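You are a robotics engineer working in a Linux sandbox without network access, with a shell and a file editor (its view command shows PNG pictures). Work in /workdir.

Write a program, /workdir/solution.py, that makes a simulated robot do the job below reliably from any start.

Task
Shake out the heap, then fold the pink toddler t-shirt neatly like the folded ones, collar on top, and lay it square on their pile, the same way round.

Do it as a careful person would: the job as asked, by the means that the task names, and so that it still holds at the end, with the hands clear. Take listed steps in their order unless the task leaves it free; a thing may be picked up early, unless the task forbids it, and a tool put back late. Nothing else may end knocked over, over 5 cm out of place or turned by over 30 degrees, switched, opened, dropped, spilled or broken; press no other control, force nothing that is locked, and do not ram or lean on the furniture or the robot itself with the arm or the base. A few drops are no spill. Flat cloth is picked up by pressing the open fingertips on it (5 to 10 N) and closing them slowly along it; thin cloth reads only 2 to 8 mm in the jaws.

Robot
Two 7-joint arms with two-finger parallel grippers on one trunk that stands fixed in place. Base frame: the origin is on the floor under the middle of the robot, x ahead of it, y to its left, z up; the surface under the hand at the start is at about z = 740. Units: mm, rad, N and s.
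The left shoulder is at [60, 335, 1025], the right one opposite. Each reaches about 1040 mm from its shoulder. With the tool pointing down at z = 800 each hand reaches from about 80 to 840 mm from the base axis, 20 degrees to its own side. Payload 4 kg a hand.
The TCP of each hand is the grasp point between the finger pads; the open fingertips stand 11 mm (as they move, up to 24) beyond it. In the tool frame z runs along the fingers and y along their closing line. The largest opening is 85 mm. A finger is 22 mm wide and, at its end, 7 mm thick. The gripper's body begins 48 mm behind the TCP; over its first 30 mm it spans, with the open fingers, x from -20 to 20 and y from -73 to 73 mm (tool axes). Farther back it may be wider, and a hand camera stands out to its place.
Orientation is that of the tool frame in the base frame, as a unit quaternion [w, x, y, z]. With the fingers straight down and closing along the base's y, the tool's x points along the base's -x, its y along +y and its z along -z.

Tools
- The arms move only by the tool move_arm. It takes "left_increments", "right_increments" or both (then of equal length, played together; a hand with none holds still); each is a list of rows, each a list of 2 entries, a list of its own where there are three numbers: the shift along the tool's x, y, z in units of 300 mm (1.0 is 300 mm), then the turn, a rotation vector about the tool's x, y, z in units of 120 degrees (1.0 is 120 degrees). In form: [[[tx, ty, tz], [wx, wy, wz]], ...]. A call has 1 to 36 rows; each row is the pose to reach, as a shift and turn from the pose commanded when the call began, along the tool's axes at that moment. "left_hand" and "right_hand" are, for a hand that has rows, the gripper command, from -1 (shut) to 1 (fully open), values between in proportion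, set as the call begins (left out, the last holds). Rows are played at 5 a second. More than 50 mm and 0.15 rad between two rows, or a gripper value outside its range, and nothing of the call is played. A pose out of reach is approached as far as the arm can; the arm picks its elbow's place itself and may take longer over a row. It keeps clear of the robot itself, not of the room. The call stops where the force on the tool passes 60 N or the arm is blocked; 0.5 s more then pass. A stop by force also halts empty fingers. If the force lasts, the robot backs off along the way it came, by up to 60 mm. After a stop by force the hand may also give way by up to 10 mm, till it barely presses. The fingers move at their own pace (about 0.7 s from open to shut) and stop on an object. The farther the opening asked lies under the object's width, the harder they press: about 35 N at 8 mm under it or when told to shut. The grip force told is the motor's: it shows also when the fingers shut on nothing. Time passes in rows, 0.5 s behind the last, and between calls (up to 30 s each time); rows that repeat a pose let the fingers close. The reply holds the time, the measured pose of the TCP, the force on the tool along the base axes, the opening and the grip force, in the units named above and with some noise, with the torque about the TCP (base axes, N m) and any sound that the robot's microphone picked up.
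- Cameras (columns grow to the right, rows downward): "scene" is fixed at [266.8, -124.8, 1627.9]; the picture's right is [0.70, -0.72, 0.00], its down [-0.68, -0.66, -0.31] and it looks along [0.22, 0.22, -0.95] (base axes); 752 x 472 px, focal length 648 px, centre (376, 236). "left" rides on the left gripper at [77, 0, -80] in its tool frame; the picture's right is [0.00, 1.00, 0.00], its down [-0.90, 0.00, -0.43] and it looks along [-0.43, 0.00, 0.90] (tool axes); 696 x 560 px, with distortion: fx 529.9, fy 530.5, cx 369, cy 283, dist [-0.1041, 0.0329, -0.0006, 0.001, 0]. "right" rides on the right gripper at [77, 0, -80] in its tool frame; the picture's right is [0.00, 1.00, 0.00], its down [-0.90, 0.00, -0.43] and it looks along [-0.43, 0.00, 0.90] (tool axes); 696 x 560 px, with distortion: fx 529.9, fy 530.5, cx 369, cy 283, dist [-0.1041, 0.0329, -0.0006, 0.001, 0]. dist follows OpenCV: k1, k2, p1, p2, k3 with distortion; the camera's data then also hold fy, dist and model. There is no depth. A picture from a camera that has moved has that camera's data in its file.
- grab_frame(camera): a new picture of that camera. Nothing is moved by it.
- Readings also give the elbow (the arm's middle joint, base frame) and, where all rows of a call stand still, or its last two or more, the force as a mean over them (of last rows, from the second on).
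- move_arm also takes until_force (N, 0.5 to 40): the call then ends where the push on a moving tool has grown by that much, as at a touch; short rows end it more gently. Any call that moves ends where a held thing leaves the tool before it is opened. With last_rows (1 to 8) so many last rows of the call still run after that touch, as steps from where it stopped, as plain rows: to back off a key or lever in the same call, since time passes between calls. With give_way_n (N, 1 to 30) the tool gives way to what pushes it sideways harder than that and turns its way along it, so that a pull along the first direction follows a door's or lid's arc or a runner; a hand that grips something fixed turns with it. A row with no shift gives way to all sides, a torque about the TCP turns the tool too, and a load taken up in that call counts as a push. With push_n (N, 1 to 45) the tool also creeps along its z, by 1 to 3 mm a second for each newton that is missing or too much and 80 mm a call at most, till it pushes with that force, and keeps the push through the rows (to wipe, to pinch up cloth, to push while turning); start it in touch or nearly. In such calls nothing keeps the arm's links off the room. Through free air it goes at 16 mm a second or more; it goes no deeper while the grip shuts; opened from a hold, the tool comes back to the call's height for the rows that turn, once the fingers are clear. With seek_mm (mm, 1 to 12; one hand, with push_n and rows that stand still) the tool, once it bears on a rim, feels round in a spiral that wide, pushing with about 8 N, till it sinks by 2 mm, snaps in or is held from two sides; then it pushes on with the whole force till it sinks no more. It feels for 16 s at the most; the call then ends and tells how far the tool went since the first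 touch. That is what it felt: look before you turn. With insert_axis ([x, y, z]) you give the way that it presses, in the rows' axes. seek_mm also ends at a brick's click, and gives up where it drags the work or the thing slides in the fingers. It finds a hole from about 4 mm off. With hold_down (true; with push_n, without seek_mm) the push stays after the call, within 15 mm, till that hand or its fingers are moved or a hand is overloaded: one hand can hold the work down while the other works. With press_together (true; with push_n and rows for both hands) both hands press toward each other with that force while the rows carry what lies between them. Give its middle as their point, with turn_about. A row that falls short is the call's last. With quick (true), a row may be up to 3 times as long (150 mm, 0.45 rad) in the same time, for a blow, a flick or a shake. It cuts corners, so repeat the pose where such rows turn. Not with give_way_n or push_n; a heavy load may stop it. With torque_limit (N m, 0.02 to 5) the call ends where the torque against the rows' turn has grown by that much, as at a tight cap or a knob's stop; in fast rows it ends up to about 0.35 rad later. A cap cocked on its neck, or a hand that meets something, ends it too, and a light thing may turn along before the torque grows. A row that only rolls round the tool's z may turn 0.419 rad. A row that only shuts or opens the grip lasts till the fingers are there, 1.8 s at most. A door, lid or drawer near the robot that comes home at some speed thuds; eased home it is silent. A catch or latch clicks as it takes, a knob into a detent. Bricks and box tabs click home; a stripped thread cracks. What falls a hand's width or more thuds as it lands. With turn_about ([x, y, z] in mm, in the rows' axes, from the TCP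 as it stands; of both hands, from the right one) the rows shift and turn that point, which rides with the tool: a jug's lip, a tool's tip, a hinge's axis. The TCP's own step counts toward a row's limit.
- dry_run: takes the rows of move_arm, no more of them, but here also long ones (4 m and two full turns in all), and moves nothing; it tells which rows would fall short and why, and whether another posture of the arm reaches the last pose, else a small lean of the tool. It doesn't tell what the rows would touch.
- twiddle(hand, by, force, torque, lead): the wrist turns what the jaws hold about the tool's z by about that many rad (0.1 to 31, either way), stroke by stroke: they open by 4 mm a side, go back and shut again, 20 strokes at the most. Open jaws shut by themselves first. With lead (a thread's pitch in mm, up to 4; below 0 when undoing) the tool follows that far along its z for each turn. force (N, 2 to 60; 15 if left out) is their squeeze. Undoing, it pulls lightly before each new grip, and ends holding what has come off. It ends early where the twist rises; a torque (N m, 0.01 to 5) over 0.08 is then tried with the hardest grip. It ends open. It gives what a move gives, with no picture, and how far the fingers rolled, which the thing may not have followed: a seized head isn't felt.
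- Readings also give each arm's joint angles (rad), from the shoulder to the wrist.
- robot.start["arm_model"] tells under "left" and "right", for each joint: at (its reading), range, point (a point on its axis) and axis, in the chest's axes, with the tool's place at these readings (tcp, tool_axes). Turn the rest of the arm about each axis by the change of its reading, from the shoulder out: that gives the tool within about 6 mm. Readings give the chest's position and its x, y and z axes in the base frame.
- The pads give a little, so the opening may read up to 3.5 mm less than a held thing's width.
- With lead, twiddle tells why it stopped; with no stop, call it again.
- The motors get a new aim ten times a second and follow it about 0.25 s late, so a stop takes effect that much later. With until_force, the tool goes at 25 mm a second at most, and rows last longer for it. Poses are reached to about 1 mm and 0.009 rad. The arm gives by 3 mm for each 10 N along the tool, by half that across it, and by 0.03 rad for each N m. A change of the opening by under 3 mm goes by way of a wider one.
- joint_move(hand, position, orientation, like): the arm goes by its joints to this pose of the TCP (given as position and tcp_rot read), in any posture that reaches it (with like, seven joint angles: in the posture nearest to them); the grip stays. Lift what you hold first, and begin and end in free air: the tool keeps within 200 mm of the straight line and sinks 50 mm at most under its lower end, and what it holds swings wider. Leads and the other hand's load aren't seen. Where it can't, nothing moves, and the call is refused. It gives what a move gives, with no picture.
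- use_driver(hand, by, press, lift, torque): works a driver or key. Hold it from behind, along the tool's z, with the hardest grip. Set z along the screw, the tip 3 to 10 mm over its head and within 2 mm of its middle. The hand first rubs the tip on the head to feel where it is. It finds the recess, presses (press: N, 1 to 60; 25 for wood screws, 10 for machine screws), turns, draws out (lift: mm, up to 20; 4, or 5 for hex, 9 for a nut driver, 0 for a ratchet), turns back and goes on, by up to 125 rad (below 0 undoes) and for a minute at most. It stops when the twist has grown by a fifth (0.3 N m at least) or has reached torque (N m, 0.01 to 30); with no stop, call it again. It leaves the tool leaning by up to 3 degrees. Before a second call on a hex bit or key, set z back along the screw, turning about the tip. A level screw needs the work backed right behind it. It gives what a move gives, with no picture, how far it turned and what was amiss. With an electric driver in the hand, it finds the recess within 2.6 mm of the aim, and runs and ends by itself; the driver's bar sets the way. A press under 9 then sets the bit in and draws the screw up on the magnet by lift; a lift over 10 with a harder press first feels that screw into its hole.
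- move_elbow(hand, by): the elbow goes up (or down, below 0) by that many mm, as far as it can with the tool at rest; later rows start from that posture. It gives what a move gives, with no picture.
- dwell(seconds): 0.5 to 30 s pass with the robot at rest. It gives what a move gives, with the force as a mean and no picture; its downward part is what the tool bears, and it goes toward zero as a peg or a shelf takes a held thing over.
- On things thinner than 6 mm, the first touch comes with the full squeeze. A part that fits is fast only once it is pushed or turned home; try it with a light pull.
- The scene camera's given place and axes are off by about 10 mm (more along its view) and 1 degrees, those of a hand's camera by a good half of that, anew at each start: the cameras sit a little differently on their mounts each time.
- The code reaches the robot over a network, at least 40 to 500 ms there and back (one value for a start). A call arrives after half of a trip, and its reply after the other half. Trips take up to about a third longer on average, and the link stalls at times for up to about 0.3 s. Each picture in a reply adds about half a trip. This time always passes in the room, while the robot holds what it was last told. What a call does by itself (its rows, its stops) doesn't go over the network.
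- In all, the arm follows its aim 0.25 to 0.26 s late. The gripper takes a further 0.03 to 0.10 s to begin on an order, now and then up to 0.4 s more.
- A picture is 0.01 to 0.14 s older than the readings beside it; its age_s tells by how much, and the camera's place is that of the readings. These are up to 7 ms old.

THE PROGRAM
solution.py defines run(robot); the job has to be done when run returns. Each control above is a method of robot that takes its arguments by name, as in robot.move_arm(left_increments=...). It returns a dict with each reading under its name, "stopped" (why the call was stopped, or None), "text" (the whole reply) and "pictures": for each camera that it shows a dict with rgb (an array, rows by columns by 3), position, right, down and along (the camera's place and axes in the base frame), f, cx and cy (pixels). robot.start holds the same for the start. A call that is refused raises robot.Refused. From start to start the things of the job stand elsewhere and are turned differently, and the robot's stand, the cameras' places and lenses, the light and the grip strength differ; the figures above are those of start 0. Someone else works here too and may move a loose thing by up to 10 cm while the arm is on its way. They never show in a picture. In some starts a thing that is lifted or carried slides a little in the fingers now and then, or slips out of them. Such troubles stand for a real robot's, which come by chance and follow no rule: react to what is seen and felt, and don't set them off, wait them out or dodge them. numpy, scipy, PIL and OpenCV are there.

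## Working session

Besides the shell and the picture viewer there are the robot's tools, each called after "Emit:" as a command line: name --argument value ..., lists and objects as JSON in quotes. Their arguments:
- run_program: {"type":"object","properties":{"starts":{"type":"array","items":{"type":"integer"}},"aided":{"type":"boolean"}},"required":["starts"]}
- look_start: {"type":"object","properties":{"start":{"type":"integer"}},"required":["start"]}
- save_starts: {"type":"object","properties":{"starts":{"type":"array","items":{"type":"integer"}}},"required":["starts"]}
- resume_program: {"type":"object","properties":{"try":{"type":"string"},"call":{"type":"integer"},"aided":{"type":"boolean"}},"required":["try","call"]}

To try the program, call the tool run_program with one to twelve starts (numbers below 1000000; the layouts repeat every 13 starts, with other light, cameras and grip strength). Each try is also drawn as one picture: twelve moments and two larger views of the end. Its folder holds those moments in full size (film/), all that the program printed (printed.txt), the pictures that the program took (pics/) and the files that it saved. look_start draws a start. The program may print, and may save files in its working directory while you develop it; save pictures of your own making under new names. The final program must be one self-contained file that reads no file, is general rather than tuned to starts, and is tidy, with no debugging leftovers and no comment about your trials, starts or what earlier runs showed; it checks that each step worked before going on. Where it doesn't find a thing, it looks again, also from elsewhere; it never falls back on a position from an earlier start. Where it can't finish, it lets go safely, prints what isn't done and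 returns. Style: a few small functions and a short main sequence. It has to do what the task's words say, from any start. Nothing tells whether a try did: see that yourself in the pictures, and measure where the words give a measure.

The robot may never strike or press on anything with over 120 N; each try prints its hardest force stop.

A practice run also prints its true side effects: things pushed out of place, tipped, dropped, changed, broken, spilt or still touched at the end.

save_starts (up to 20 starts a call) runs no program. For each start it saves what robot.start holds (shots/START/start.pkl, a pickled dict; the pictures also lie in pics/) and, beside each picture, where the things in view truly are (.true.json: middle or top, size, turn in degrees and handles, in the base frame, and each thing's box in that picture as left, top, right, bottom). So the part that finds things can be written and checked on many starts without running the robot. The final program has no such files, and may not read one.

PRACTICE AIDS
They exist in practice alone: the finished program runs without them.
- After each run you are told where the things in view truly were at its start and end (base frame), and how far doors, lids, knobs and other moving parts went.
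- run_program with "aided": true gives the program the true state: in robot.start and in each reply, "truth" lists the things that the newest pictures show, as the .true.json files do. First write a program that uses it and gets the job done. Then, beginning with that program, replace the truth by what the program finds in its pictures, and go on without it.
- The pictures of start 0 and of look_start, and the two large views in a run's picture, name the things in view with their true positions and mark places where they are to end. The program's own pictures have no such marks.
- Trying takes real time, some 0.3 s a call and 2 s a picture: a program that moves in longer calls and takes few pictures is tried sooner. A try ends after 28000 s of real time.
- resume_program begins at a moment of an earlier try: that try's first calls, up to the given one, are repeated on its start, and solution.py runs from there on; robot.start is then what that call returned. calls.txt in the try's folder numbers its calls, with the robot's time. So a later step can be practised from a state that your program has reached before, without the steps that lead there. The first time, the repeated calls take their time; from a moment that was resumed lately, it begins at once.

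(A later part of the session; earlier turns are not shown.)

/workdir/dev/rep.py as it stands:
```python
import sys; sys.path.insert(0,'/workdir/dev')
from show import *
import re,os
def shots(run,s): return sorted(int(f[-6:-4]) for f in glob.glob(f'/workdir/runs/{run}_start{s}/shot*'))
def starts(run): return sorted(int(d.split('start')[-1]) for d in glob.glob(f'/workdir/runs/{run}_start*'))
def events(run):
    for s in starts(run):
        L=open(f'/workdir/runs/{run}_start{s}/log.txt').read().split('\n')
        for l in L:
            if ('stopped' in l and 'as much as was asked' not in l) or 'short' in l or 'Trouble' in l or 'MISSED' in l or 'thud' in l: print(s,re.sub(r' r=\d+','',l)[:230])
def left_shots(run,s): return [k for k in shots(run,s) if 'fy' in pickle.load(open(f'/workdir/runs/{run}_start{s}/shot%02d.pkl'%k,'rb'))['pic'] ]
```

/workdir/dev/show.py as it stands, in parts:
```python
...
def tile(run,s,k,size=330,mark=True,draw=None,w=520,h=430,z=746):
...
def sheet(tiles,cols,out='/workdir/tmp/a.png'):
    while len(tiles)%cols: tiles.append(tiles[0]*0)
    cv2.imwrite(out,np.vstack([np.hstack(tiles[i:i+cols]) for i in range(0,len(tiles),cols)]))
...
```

View /workdir/tmp/a.png

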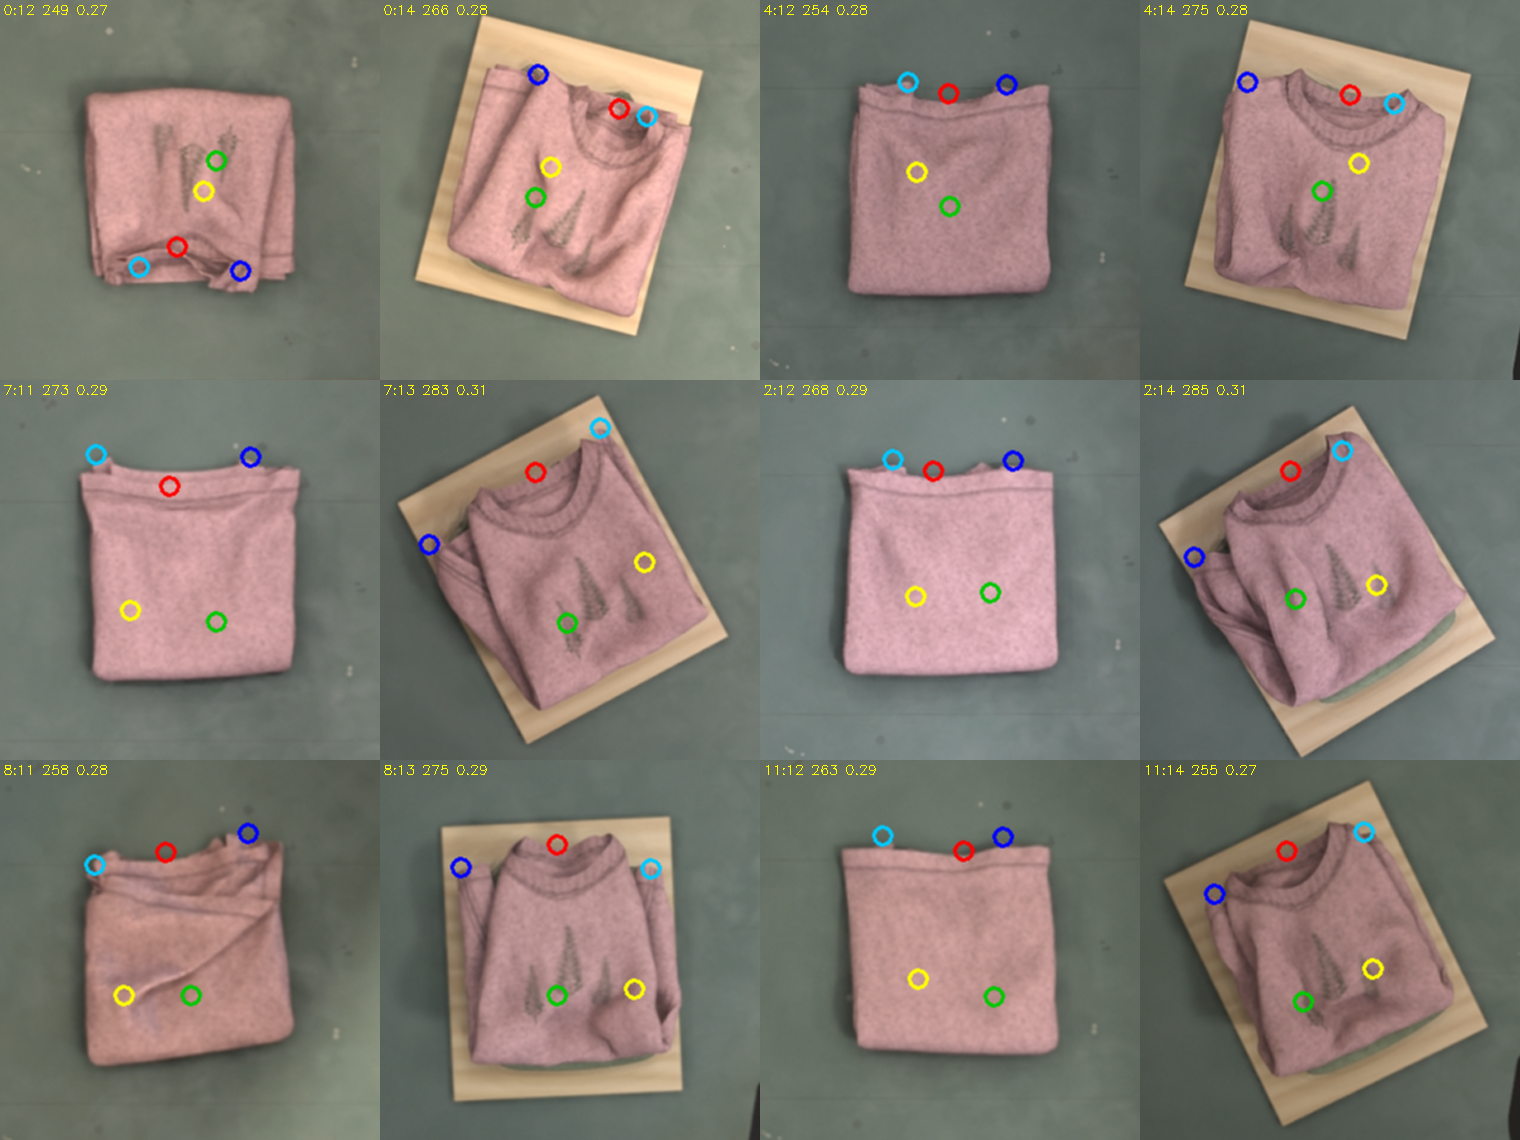

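```bash
cd /workdir && for s in 3 5 6 10; do echo == $s; grep -B8 -m1 MISSED runs/009_start$s/log.txt | cut -c1-210; done; cat > tmp/v.py <<'E'
import sys; sys.path.insert(0,'/workdir/dev')
from rep import *
T=[]
for s in (3,5,6,10):
    n=shots('009',s)[-1]
    T+= [tile('009',s,k,size=380,w=440,h=400) for k in (n-5,n-4,n-3,n-2)]
sheet(T,4)
E
python tmp/v.py
```

```text
== 3
#110 look<run t=209.1 r=2715 
#111 snap<look<run shot11 (0.55, [[427.0, -123.0, 754.0], [428.0, -34.0, 758.0], [663.0, -79.0, 753.0], [673.0, -49.0, 756.0]], [750.0, -58.0, 742.0], 766.0)
pinch {'left': [743.0, -5.0, 763.0, 273.0, 8.0, -10.0], 'right': [741.0, -130.0, 764.0, -267.0, 0.0, 5.0]} 66
#112 pinch<fold t=212.5 r=2721 | l [741, -2, 858] F[0.0, -0.2, -0.3] w23.8 e198 | r [741, -132, 864] F[0.4, 0.4, -0.1] w24.4 e-194 
#113 pinch<fold t=213.8 r=2722 
#114 pinch<fold t=215.3 r=2731 | l [743, -6, 774] F[0.1, -0.3, 0.7] w23.8 e191 | r [742, -129, 771] F[0.2, -1.0, 0.8] w24.4 e-179 
#115 pinch<fold t=216.5 r=2747 | l [744, -7, 770] F[-0.7, 0.5, 4.4] w23.7 e191 | r [743, -129, 769] F[0.6, -1.0, 4.5] w24.9 e-181 
#116 pinch<fold t=217.9 r=2767 | l [744, -8, 769] F[-1.6, 0.1, 4.6] w0.1 e193 | r [743, -128, 769] F[-1.7, -0.7, 5.7] w0.3 e-180 
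MISSED
== 5
#118 look<run t=245.0 r=2760 
#119 snap<look<run shot11 (0.55, [[426.0, -115.0, 752.0], [420.0, -30.0, 755.0], [645.0, -111.0, 756.0], [661.0, -47.0, 760.0]], [750.0, -73.0, 742.0], 767.0)
pinch {'left': [419.0, -7.0, 764.0, 270.0, 0.0, -3.0], 'right': [422.0, -139.0, 764.0, -270.0, -0.0, 3.0]} 57
#120 pinch<fold t=249.4 r=2767 | l [421, -4, 860] F[-0.4, 0.0, 0.0] w24.2 e98 | r [424, -142, 863] F[-0.2, -0.3, -0.4] w23.9 e-317 
#121 pinch<fold t=250.9 r=2768 
#122 pinch<fold t=252.4 r=2773 | l [419, -7, 770] F[0.2, 0.1, 0.7] w24.2 e68 | r [420, -136, 769] F[0.0, -0.7, 0.9] w24.0 e-278 
#123 pinch<fold t=253.8 r=2790 | l [419, -8, 768] F[-0.2, 1.0, 5.8] w24.6 e68 | r [421, -136, 768] F[-0.2, -0.9, 6.5] w24.0 e-278 
#124 pinch<fold t=255.2 r=2810 | l [420, -8, 768] F[0.8, 0.6, 6.6] w3.2 e65 | r [421, -135, 768] F[-0.7, 0.9, 5.4] w0.3 e-275 
MISSED
== 6
#92 look<run t=201.5 r=2531 
#93 snap<look<run shot10 (0.52, [[422.0, -91.0, 753.0], [435.0, -28.0, 756.0], [666.0, -78.0, 747.0], [664.0, -9.0, 762.0]], [748.0, -46.0, 742.0], 773.0)
pinch {'left': [736.0, 13.0, 764.0, 271.0, 6.0, -8.0], 'right': [748.0, -98.0, 764.0, -269.0, 3.0, 6.0]} 53
#94 pinch<fold t=206.0 r=2539 | l [735, 14, 860] F[-0.5, -0.3, -0.2] w23.9 e174 | r [750, -101, 864] F[-0.1, 0.5, -0.3] w23.7 e-203 
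#95 pinch<fold t=207.6 r=2542 
#96 pinch<fold t=209.4 r=2553 | l [736, 13, 771] F[0.2, 0.6, 1.9] w23.9 e171 | r [747, -97, 771] F[-0.7, 0.4, 1.1] w23.7 e-189 
#97 pinch<fold t=210.8 r=2577 | l [737, 13, 770] F[-0.1, 0.2, 3.3] w24.3 e168 | r [748, -97, 769] F[-0.5, -0.9, 5.7] w23.9 e-191 
#98 pinch<fold t=216.7 r=2670 | l [738, 12, 769] F[-0.2, 0.6, 5.6] w3.0 e168 | r [748, -96, 768] F[-1.6, 0.6, 5.5] w0.1 e-188 
MISSED
== 10
#123 look<run t=263.3 r=2915 
#124 snap<look<run shot11 (0.52, [[425.0, -91.0, 752.0], [418.0, -16.0, 754.0], [642.0, -98.0, 753.0], [647.0, -16.0, 763.0]], [745.0, -56.0, 742.0], 770.0)
pinch {'left': [416.0, 1.0, 764.0, 274.0, 0.0, -4.0], 'right': [423.0, -130.0, 764.0, -266.0, -0.0, 4.0]} 56
#125 pinch<fold t=267.2 r=2921 | l [415, 6, 858] F[0.7, -0.6, -0.3] w24.4 e168 | r [427, -128, 864] F[0.1, -0.6, -0.6] w24.4 e-229 
#126 pinch<fold t=268.8 r=2922 
#127 pinch<fold t=270.6 r=2927 | l [412, -1, 770] F[-1.0, 0.0, 0.2] w24.4 e130 | r [422, -127, 771] F[0.0, 0.9, 0.1] w24.4 e-205 
#128 pinch<fold t=272.1 r=2940 | l [413, -1, 768] F[-0.4, 0.8, 4.8] w24.4 e126 | r [423, -127, 767] F[-0.6, -0.4, 6.4] w24.4 e-200 
#129 pinch<fold t=273.5 r=2953 | l [414, -1, 768] F[0.3, -0.3, 6.0] w0.1 e130 | r [424, -126, 768] F[1.1, 0.3, 5.9] w3.0 e-203 
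MISSED
```

View /workdir/tmp/a.png

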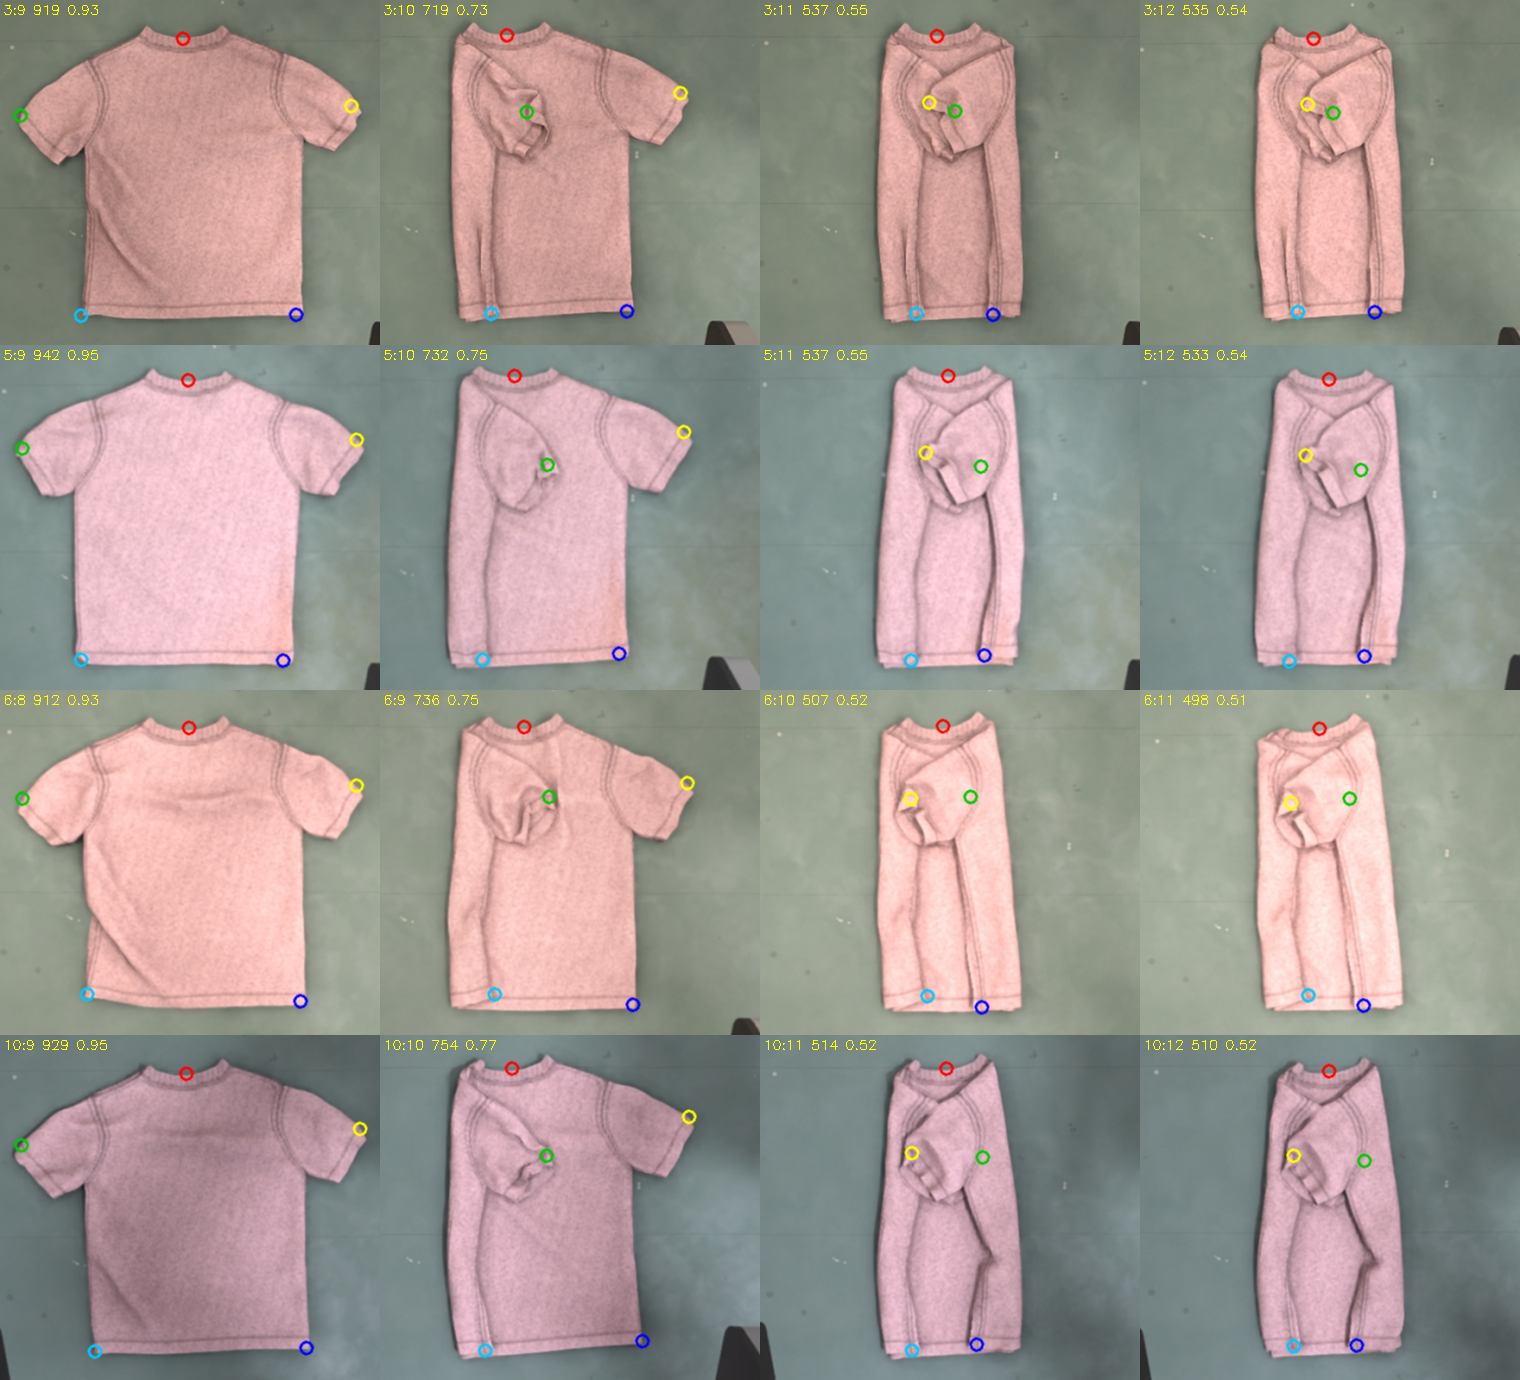

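```bash
cd /workdir && cat > tmp/v.py <<'E'
import sys; sys.path.insert(0,'/workdir/dev')
from rep import *
T=[]
for s in (1,9):
    T+= [tile('009',s,k,size=380,w=560,h=520) for k in range(5,13)]
sheet(T,4)
E
python tmp/v.py; grep -E "^(pinch|span|area|MISS)" runs/009_start1/log.txt runs/009_start9/log.txt | cut -c1-200
```

```text
runs/009_start1/log.txt:pinch {'right': [582.0, 49.0, 764.0, -258.0, 0.0, 0.0]} 
runs/009_start1/log.txt:area 405.64 hem None share 0 front True
runs/009_start1/log.txt:pinch {'left': [501.0, 40.0, 764.0, 199.0, 0.0, 0.0], 'right': [558.0, -304.0, 764.0, -163.0, 0.0, 0.0]} 219
runs/009_start1/log.txt:span 387.20206444579316
runs/009_start1/log.txt:area 542.4 hem None share 0 front False
runs/009_start1/log.txt:pinch {'left': [430.0, 111.0, 764.0, 212.0, 0.0, 0.0], 'right': [625.0, -128.0, 764.0, -106.0, 0.0, 0.0]} 185
runs/009_start1/log.txt:span 328.16948825785096
runs/009_start1/log.txt:area 519.42 hem [526.0, -200.0] share 0.5149253731343284 front False
runs/009_start1/log.txt:pinch {'left': [421.0, 93.0, 764.0, 202.0, 0.0, 0.0], 'right': [625.0, -164.0, 764.0, -119.0, 0.0, 0.0]} 202
runs/009_start1/log.txt:span 355.40355772761706
runs/009_start1/log.txt:area 456.8 hem None share 0 front False
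runs/009_start1/log.txt:pinch {'left': [421.0, 100.0, 764.0, 205.0, 0.0, 0.0], 'right': [603.0, -127.0, 764.0, -92.0, 0.0, 0.0]} 154
runs/009_start1/log.txt:span 314.6114302370555
runs/009_start1/log.txt:area 338.38 hem None share 0 front False
runs/009_start1/log.txt:pinch {'left': [434.0, 87.0, 764.0, 191.0, 0.0, 0.0], 'right': [584.0, -152.0, 764.0, -96.0, 0.0, 0.0]} 139
runs/009_start1/log.txt:span 346.23543732183714
runs/009_start1/log.txt:area 497.37 hem None share 0 front False
runs/009_start1/log.txt:pinch {'left': [599.0, -14.0, 764.0, 100.0, 0.0, 0.0], 'right': [430.0, -239.0, 764.0, -230.0, 0.0, 0.0]} 147
runs/009_start1/log.txt:span 338.3109817390201
runs/009_start1/log.txt:area 653.49 hem [530.0, -216.0] share 0.5447761194029851 front False
runs/009_start1/log.txt:pinch {'left': [441.0, 84.0, 764.0, 209.0, 0.0, 0.0], 'right': [694.0, -154.0, 764.0, -110.0, 0.0, 0.0]} 222
runs/009_start1/log.txt:span 376.11016562634035
runs/009_start1/log.txt:area 656.24 hem [644.0, -60.0] share 0.7313432835820896 front False
runs/009_start1/log.txt:pinch {'left': [639.0, 45.0, 764.0, 271.0, 0.0, 0.0], 'right': [641.0, -166.0, 764.0, -89.0, 0.0, 0.0]} 64
runs/009_start1/log.txt:span 240.50021841284877
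runs/009_start9/log.txt:pinch {'right': [478.0, 59.0, 764.0, -192.0, 0.0, 0.0]} 
runs/009_start9/log.txt:area 465.79 hem None share 0 front False
runs/009_start9/log.txt:pinch {'left': [655.0, 50.0, 764.0, 139.0, 0.0, 0.0], 'right': [571.0, -286.0, 764.0, -153.0, 0.0, 0.0]} 207
runs/009_start9/log.txt:span 402.50315150311275
runs/009_start9/log.txt:area 647.65 hem None share 0 front True
runs/009_start9/log.txt:pinch {'left': [438.0, 123.0, 764.0, 191.0, 0.0, 0.0], 'right': [642.0, -168.0, 764.0, -105.0, 0.0, 0.0]} 219
runs/009_start9/log.txt:span 380.80200869494
runs/009_start9/log.txt:area 659.21 hem [666.0, -78.0] share 0.7089552238805971 front False
runs/009_start9/log.txt:pinch {'left': [656.0, 25.0, 764.0, 273.0, 0.0, 0.0], 'right': [668.0, -180.0, 764.0, -87.0, 0.0, 0.0]} 59
runs/009_start9/log.txt:span 237.53193536843997
runs/009_start9/log.txt:area 915.73 hem [540.0, -382.0] share 1.0 front False
runs/009_start9/log.txt:pinch {'left': [677.0, -100.0, 764.0, 131.0, 7.0, -8.0], 'right': [425.0, -385.0, 764.0, -217.0, 0.0, 0.0]} 251
runs/009_start9/log.txt:span 396.5078843023835
runs/009_start9/log.txt:area 497.82 hem None share 0 front False
runs/009_start9/log.txt:pinch {'left': [428.0, 116.0, 764.0, 228.0, 0.0, 0.0], 'right': [596.0, -148.0, 764.0, -110.0, 0.0, 0.0]} 182
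runs/009_start9/log.txt:span 323.96832818501815
runs/009_start9/log.txt:area 349.55 hem None share 0 front False
runs/009_start9/log.txt:pinch {'left': [433.0, 99.0, 764.0, 216.0, 0.0, 0.0], 'right': [580.0, -130.0, 764.0, -103.0, 0.0, 0.0]} 137
runs/009_start9/log.txt:span 362.0001747311418
runs/009_start9/log.txt:area 315.63 hem None share 0 front False
runs/009_start9/log.txt:pinch {'left': [442.0, 108.0, 764.0, 214.0, 0.0, 0.0], 'right': [498.0, -82.0, 764.0, -269.0, 0.0, 0.0]} 99
runs/009_start9/log.txt:span 253.49749015488743
runs/009_start9/log.txt:area 471.17 hem None share 0 front True
runs/009_start9/log.txt:pinch {'left': [439.0, 51.0, 764.0, 206.0, 0.0, 0.0], 'right': [620.0, -174.0, 764.0, -119.0, 0.0, 0.0]} 163
runs/009_start9/log.txt:span 361.89541714661476
```

View /workdir/tmp/a.png

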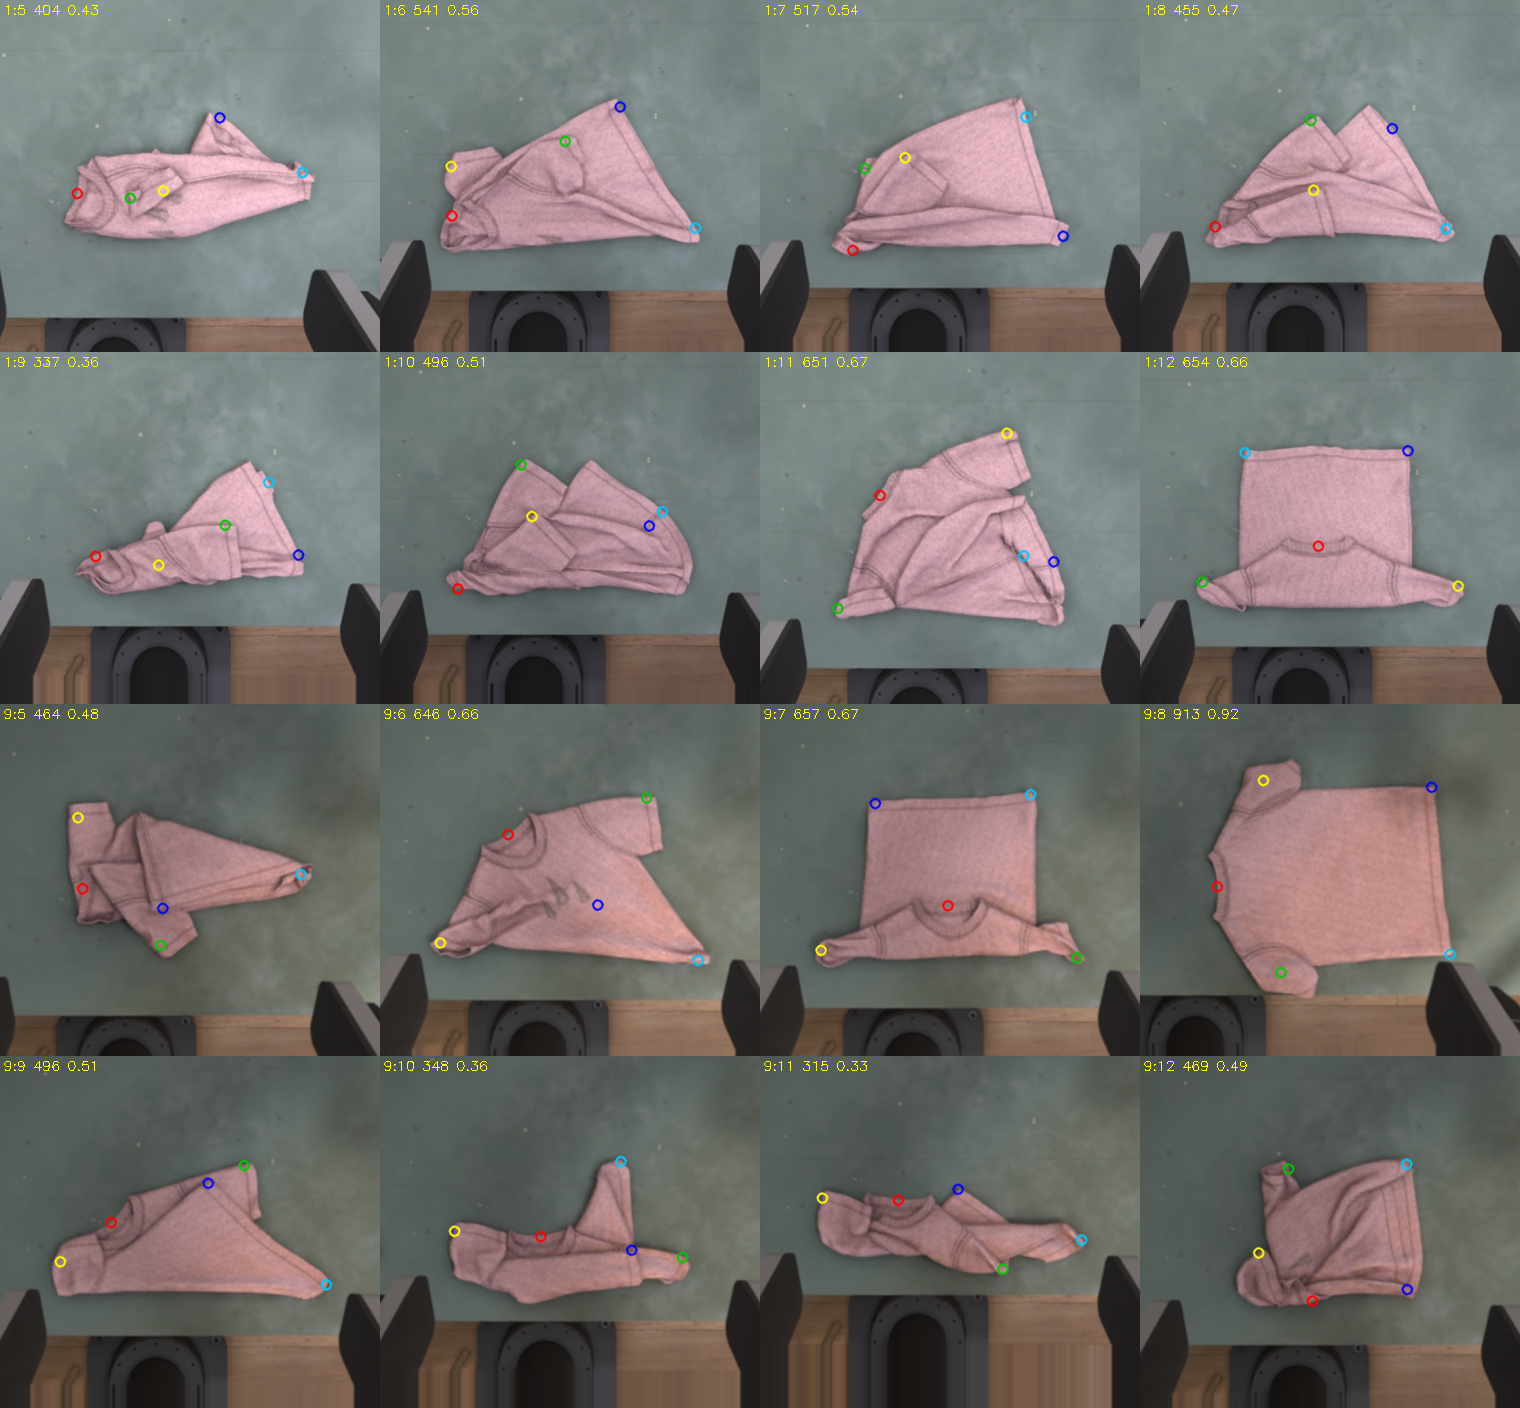

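```bash
cd /workdir && cat > tmp/v.py <<'E'
import sys; sys.path.insert(0,'/workdir/dev')
from rep import *
T=[]
for s in (0,4,7,8):
    n=shots('009',s)[-1]
    T+= [tile('009',s,k,size=380,w=440,h=400) for k in (n-5,n-4,n-3,n-2)]
sheet(T,4)
E
python tmp/v.py; tail -32 runs/009_start0/log.txt | cut -c1-200; grep -A22 "^area 659" runs/009_start9/log.txt | cut -c1-220; ls runs/009_start0/film
```

```text
#115 pinch<fold t=235.3 r=2922 
#116 pinch<fold t=237.4 r=2933 | l [746, -2, 771] F[-0.4, 0.4, 0.6] w24.3 e187 | r [744, -117, 774] F[-0.2, 0.0, -0.1] w24.3 e-197 
#117 pinch<fold t=238.8 r=2944 | l [748, -3, 770] F[-0.5, 0.5, 4.3] w24.8 e190 | r [744, -116, 769] F[-1.2, -0.8, 3.6] w24.3 e-199 
#118 pinch<fold t=240.5 r=2964 | l [749, -4, 768] F[-0.2, 0.3, 6.0] w1.7 e188 | r [746, -115, 769] F[-1.1, -0.4, 6.5] w3.1 e-196 
#119 carry<fold t=246.5 r=3054 | l [465, 5, 785] F[0.5, -0.9, 0.7] w1.7 e184 | r [459, -109, 782] F[0.1, 0.2, 1.3] w3.1 e-177 
#120 let_go<fold t=247.9 r=3075 | l [465, 5, 785] F[-0.4, 0.3, -0.1] w30.0 e185 | r [459, -108, 783] F[-0.2, -0.3, 0.3] w29.6 e-175 
#121 fold<half_fold t=249.5 r=3094 | l [435, 6, 790] F[-0.4, 0.6, 0.2] w30.0 e189 | r [430, -106, 788] F[-0.3, -0.3, -0.6] w29.6 e-177 
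#122 withdraw<look t=252.0 r=3108 | l [435, 66, 920] F[0.1, -0.1, -0.3] w30.0 e262 | r [430, -167, 917] F[0.6, -0.9, 0.5] w29.6 e-242 
#123 look<run t=254.8 r=3111 | l [521, -54, 1240] F[-0.3, 0.5, -0.6] w85.0 e191 | r [498, -481, 1000] F[-0.2, -0.2, -0.4] w85.2 e-498 
#124 look<run t=256.3 r=3113 
#125 snap<look<run shot12 (0.27, [[442.0, -101.0, 748.0], [445.0, -21.0, 751.0], [529.0, -82.0, 753.0], [505.0, -72.0, 745.0]], [461.0, -51.0, 772.0], 784.0)
#126 withdraw<look t=257.9 r=3116 | l [521, -54, 1240] F[-0.4, 0.0, 0.2] w85.0 e191 | r [498, -480, 1000] F[-0.3, -0.5, -0.8] w85.2 e-498 
#127 look<run t=260.8 r=3119 | l [598, 325, 1153] F[0.1, 0.1, 0.1] w85.0 e362 | r [500, -480, 1000] F[0.0, -0.1, -0.6] w85.2 e-500 
#128 look<run t=262.3 r=3120 
#129 snap<look<run shot13 (0.27, [[442.0, -101.0, 748.0], [445.0, -21.0, 751.0], [529.0, -82.0, 753.0], [505.0, -72.0, 745.0]], [461.0, -51.0, 772.0], 784.0)
pile [201. 241.] [154. 164.] [13. -4.]
pile [623.97742925 321.99202089] -14.220777091993618
pinch {'left': [577.0, -62.0, 764.0, 88.0, 0.0, 0.0]} 
#130 pinch<transfer t=266.0 r=3125 | l [575, -59, 856] F[0.5, -0.1, 0.3] w29.5 e188 | r [500, -480, 1000] F[-0.1, -1.6, 0.2] w30.0 e-500 
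#131 pinch<transfer t=267.4 r=3127 
#132 pinch<transfer t=268.9 r=3133 | l [576, -62, 771] F[1.0, 0.3, 2.5] w30.1 e179 
#133 pinch<transfer t=270.3 r=3144 | l [576, -63, 770] F[-1.2, 1.0, 5.5] w30.1 e179 
#134 pinch<transfer t=271.6 r=3163 | l [576, -63, 770] F[0.1, -0.5, 5.1] w3.9 e182 
#135 carry<tow t=273.4 r=3187 | l [661, 6, 820] F[-0.1, 0.1, -1.0] w3.6 e204 
#136 carry<tow t=276.3 r=3218 | l [849, 168, 824] F[0.0, -0.2, -0.3] w3.6 e304 
#137 carry<tow t=281.2 r=3266 | l [658, 313, 881] F[0.1, -0.5, 0.1] w3.6 e362 
#138 carry<tow t=283.6 r=3284 | l [558, 339, 825] F[0.2, 0.6, 0.7] w3.6 e380 
#139 let_go<transfer t=284.8 r=3294 | l [558, 339, 824] F[-0.3, 0.8, 0.4] w30.4 e382 
#140 transfer<run t=286.1 r=3301 | l [533, 344, 850] F[-0.4, 0.8, 1.1] w30.4 e384 
#141 withdraw<look t=288.1 r=3303 | l [534, 403, 980] F[0.2, 0.4, 0.4] w30.4 e398 | r [500, -480, 1000] F[0.0, -0.5, 0.3] w30.0 e-498 
#142 look<run t=290.2 r=3306 | l [598, 323, 1148] F[-0.6, -0.2, 0.1] w85.2 e395 | r [500, -480, 1000] F[0.0, 0.3, -0.6] w84.9 e-500 
#143 snap<look<run shot14 (0.28, [[711.0, 340.0, 797.0], [678.0, 254.0, 799.0], [614.0, 342.0, 798.0], [638.0, 330.0, 791.0]], [684.0, 276.0, 799.0], 826.0)
area 659.21 hem [666.0, -78.0] share 0.7089552238805971 front False
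pinch {'left': [656.0, 25.0, 764.0, 273.0, 0.0, 0.0], 'right': [668.0, -180.0, 764.0, -87.0, 0.0, 0.0]} 59
#59 pinch<hang_by_two t=118.6 r=1385 | l [667, 18, 857] F[0.1, -0.4, 0.6] w27.8 e92 | r [666, -176, 861] F[0.0, -0.2, 0.1] w28.0 e-303 
#60 pinch<hang_by_two t=120.1 r=1387 
#61 pinch<hang_by_two t=121.7 r=1397 | l [656, 28, 772] F[-1.6, 0.0, 0.8] w27.8 e73 | r [669, -183, 768] F[-0.5, 0.1, -0.1] w28.5 e-308 
#62 pinch<hang_by_two t=123.1 r=1426 | l [656, 28, 766] F[-0.8, 1.1, 4.4] w27.8 e73 | r [670, -183, 766] F[-1.0, -0.6, 6.1] w28.8 e-305 
#63 pinch<hang_by_two t=124.5 r=1459 | l [656, 27, 766] F[-0.4, 0.1, 4.7] w1.5 e73 | r [670, -182, 766] F[-0.9, 0.5, 6.6] w1.7 e-305 
#64 carry<hang_by_two t=125.8 r=1491 | l [656, 25, 832] F[0.1, -0.2, -0.2] w1.5 e85 | r [668, -178, 829] F[-0.5, 1.0, 0.3] w1.7 e-303 
#65 carry<hang_by_two t=130.0 r=1564 | l [659, -59, 1145] F[0.0, -1.2, -0.8] w1.5 e174 | r [469, -76, 1149] F[-0.6, -0.2, 0.6] w1.7 e-296 
#66 carry<hang_by_two t=132.2 r=1603 | l [684, -61, 1146] F[-2.3, -0.4, -0.5] w1.5 e173 | r [444, -77, 1149] F[2.6, 0.0, 0.0] w1.7 e-305 stopped in row 7 (left hand): the force on the tool changed by as much as was asked
span 237.53193536843997
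#67 carry<hang_by_two t=133.2 r=1616 | l [682, -60, 1144] F[-2.0, -0.6, -0.7] w1.5 e173 | r [451, -75, 1148] F[1.8, 0.6, -0.6] w1.7 e-300 
#68 shake<hang_by_two t=135.4 r=1643 | l [682, -59, 1146] F[-1.6, 0.3, -0.3] w1.5 e176 | r [452, -76, 1146] F[1.4, 0.0, -0.5] w1.7 e-293 
#69 carry<hang_by_two t=137.4 r=1667 | l [682, 89, 1114] F[-1.2, 0.8, -0.1] w1.5 e228 | r [449, 79, 1120] F[1.4, 0.1, -0.5] w1.7 e-214 
#70 carry<hang_by_two t=140.6 r=1727 | l [689, -281, 770] F[-2.4, -0.3, 1.1] w1.5 e45 | r [452, -302, 769] F[2.8, 0.1, -0.8] w1.7 e-404 
#71 let_go<hang_by_two t=142.0 r=1753 | l [692, -280, 773] F[0.1, -0.4, 2.8] w35.2 e43 | r [451, -301, 770] F[0.9, 0.2, 0.5] w34.7 e-405 
#72 withdraw<look t=144.0 r=1789 | l [687, -221, 899] F[0.1, -0.2, -0.8] w34.8 e81 | r [451, -359, 902] F[-0.5, 0.1, -0.7] w34.7 e-396 
#73 withdraw<look t=145.5 r=1797 
#74 look<run t=147.6 r=1802 | l [518, -50, 1236] F[0.4, 0.4, 0.0] w85.3 e162 | r [500, -480, 999] F[-0.5, -0.4, -0.5] w85.2 e-389 
#75 look<run t=149.1 r=1804 
#76 snap<look<run shot08 (0.92, [[662.0, -366.0, 745.0], [415.0, -393.0, 742.0], [388.0, -144.0, 741.0], [672.0, -118.0, 741.0]], [515.0, -50.0, 743.0], 762.0)
area 915.73 hem [540.0, -382.0] share 1.0 front False
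pinch {'left': [677.0, -100.0, 764.0, 131.0, 7.0, -8.0], 'right': [425.0, -385.0, 764.0, -217.0, 0.0, 0.0]} 251
00_0s.png
01_19s.png
02_38s.png
03_61s.png
04_77s.png
05_97s.png
06_116s.png
07_137s.png
08_165s.png
09_210s.png
10_247s.png
11_291s.png
```

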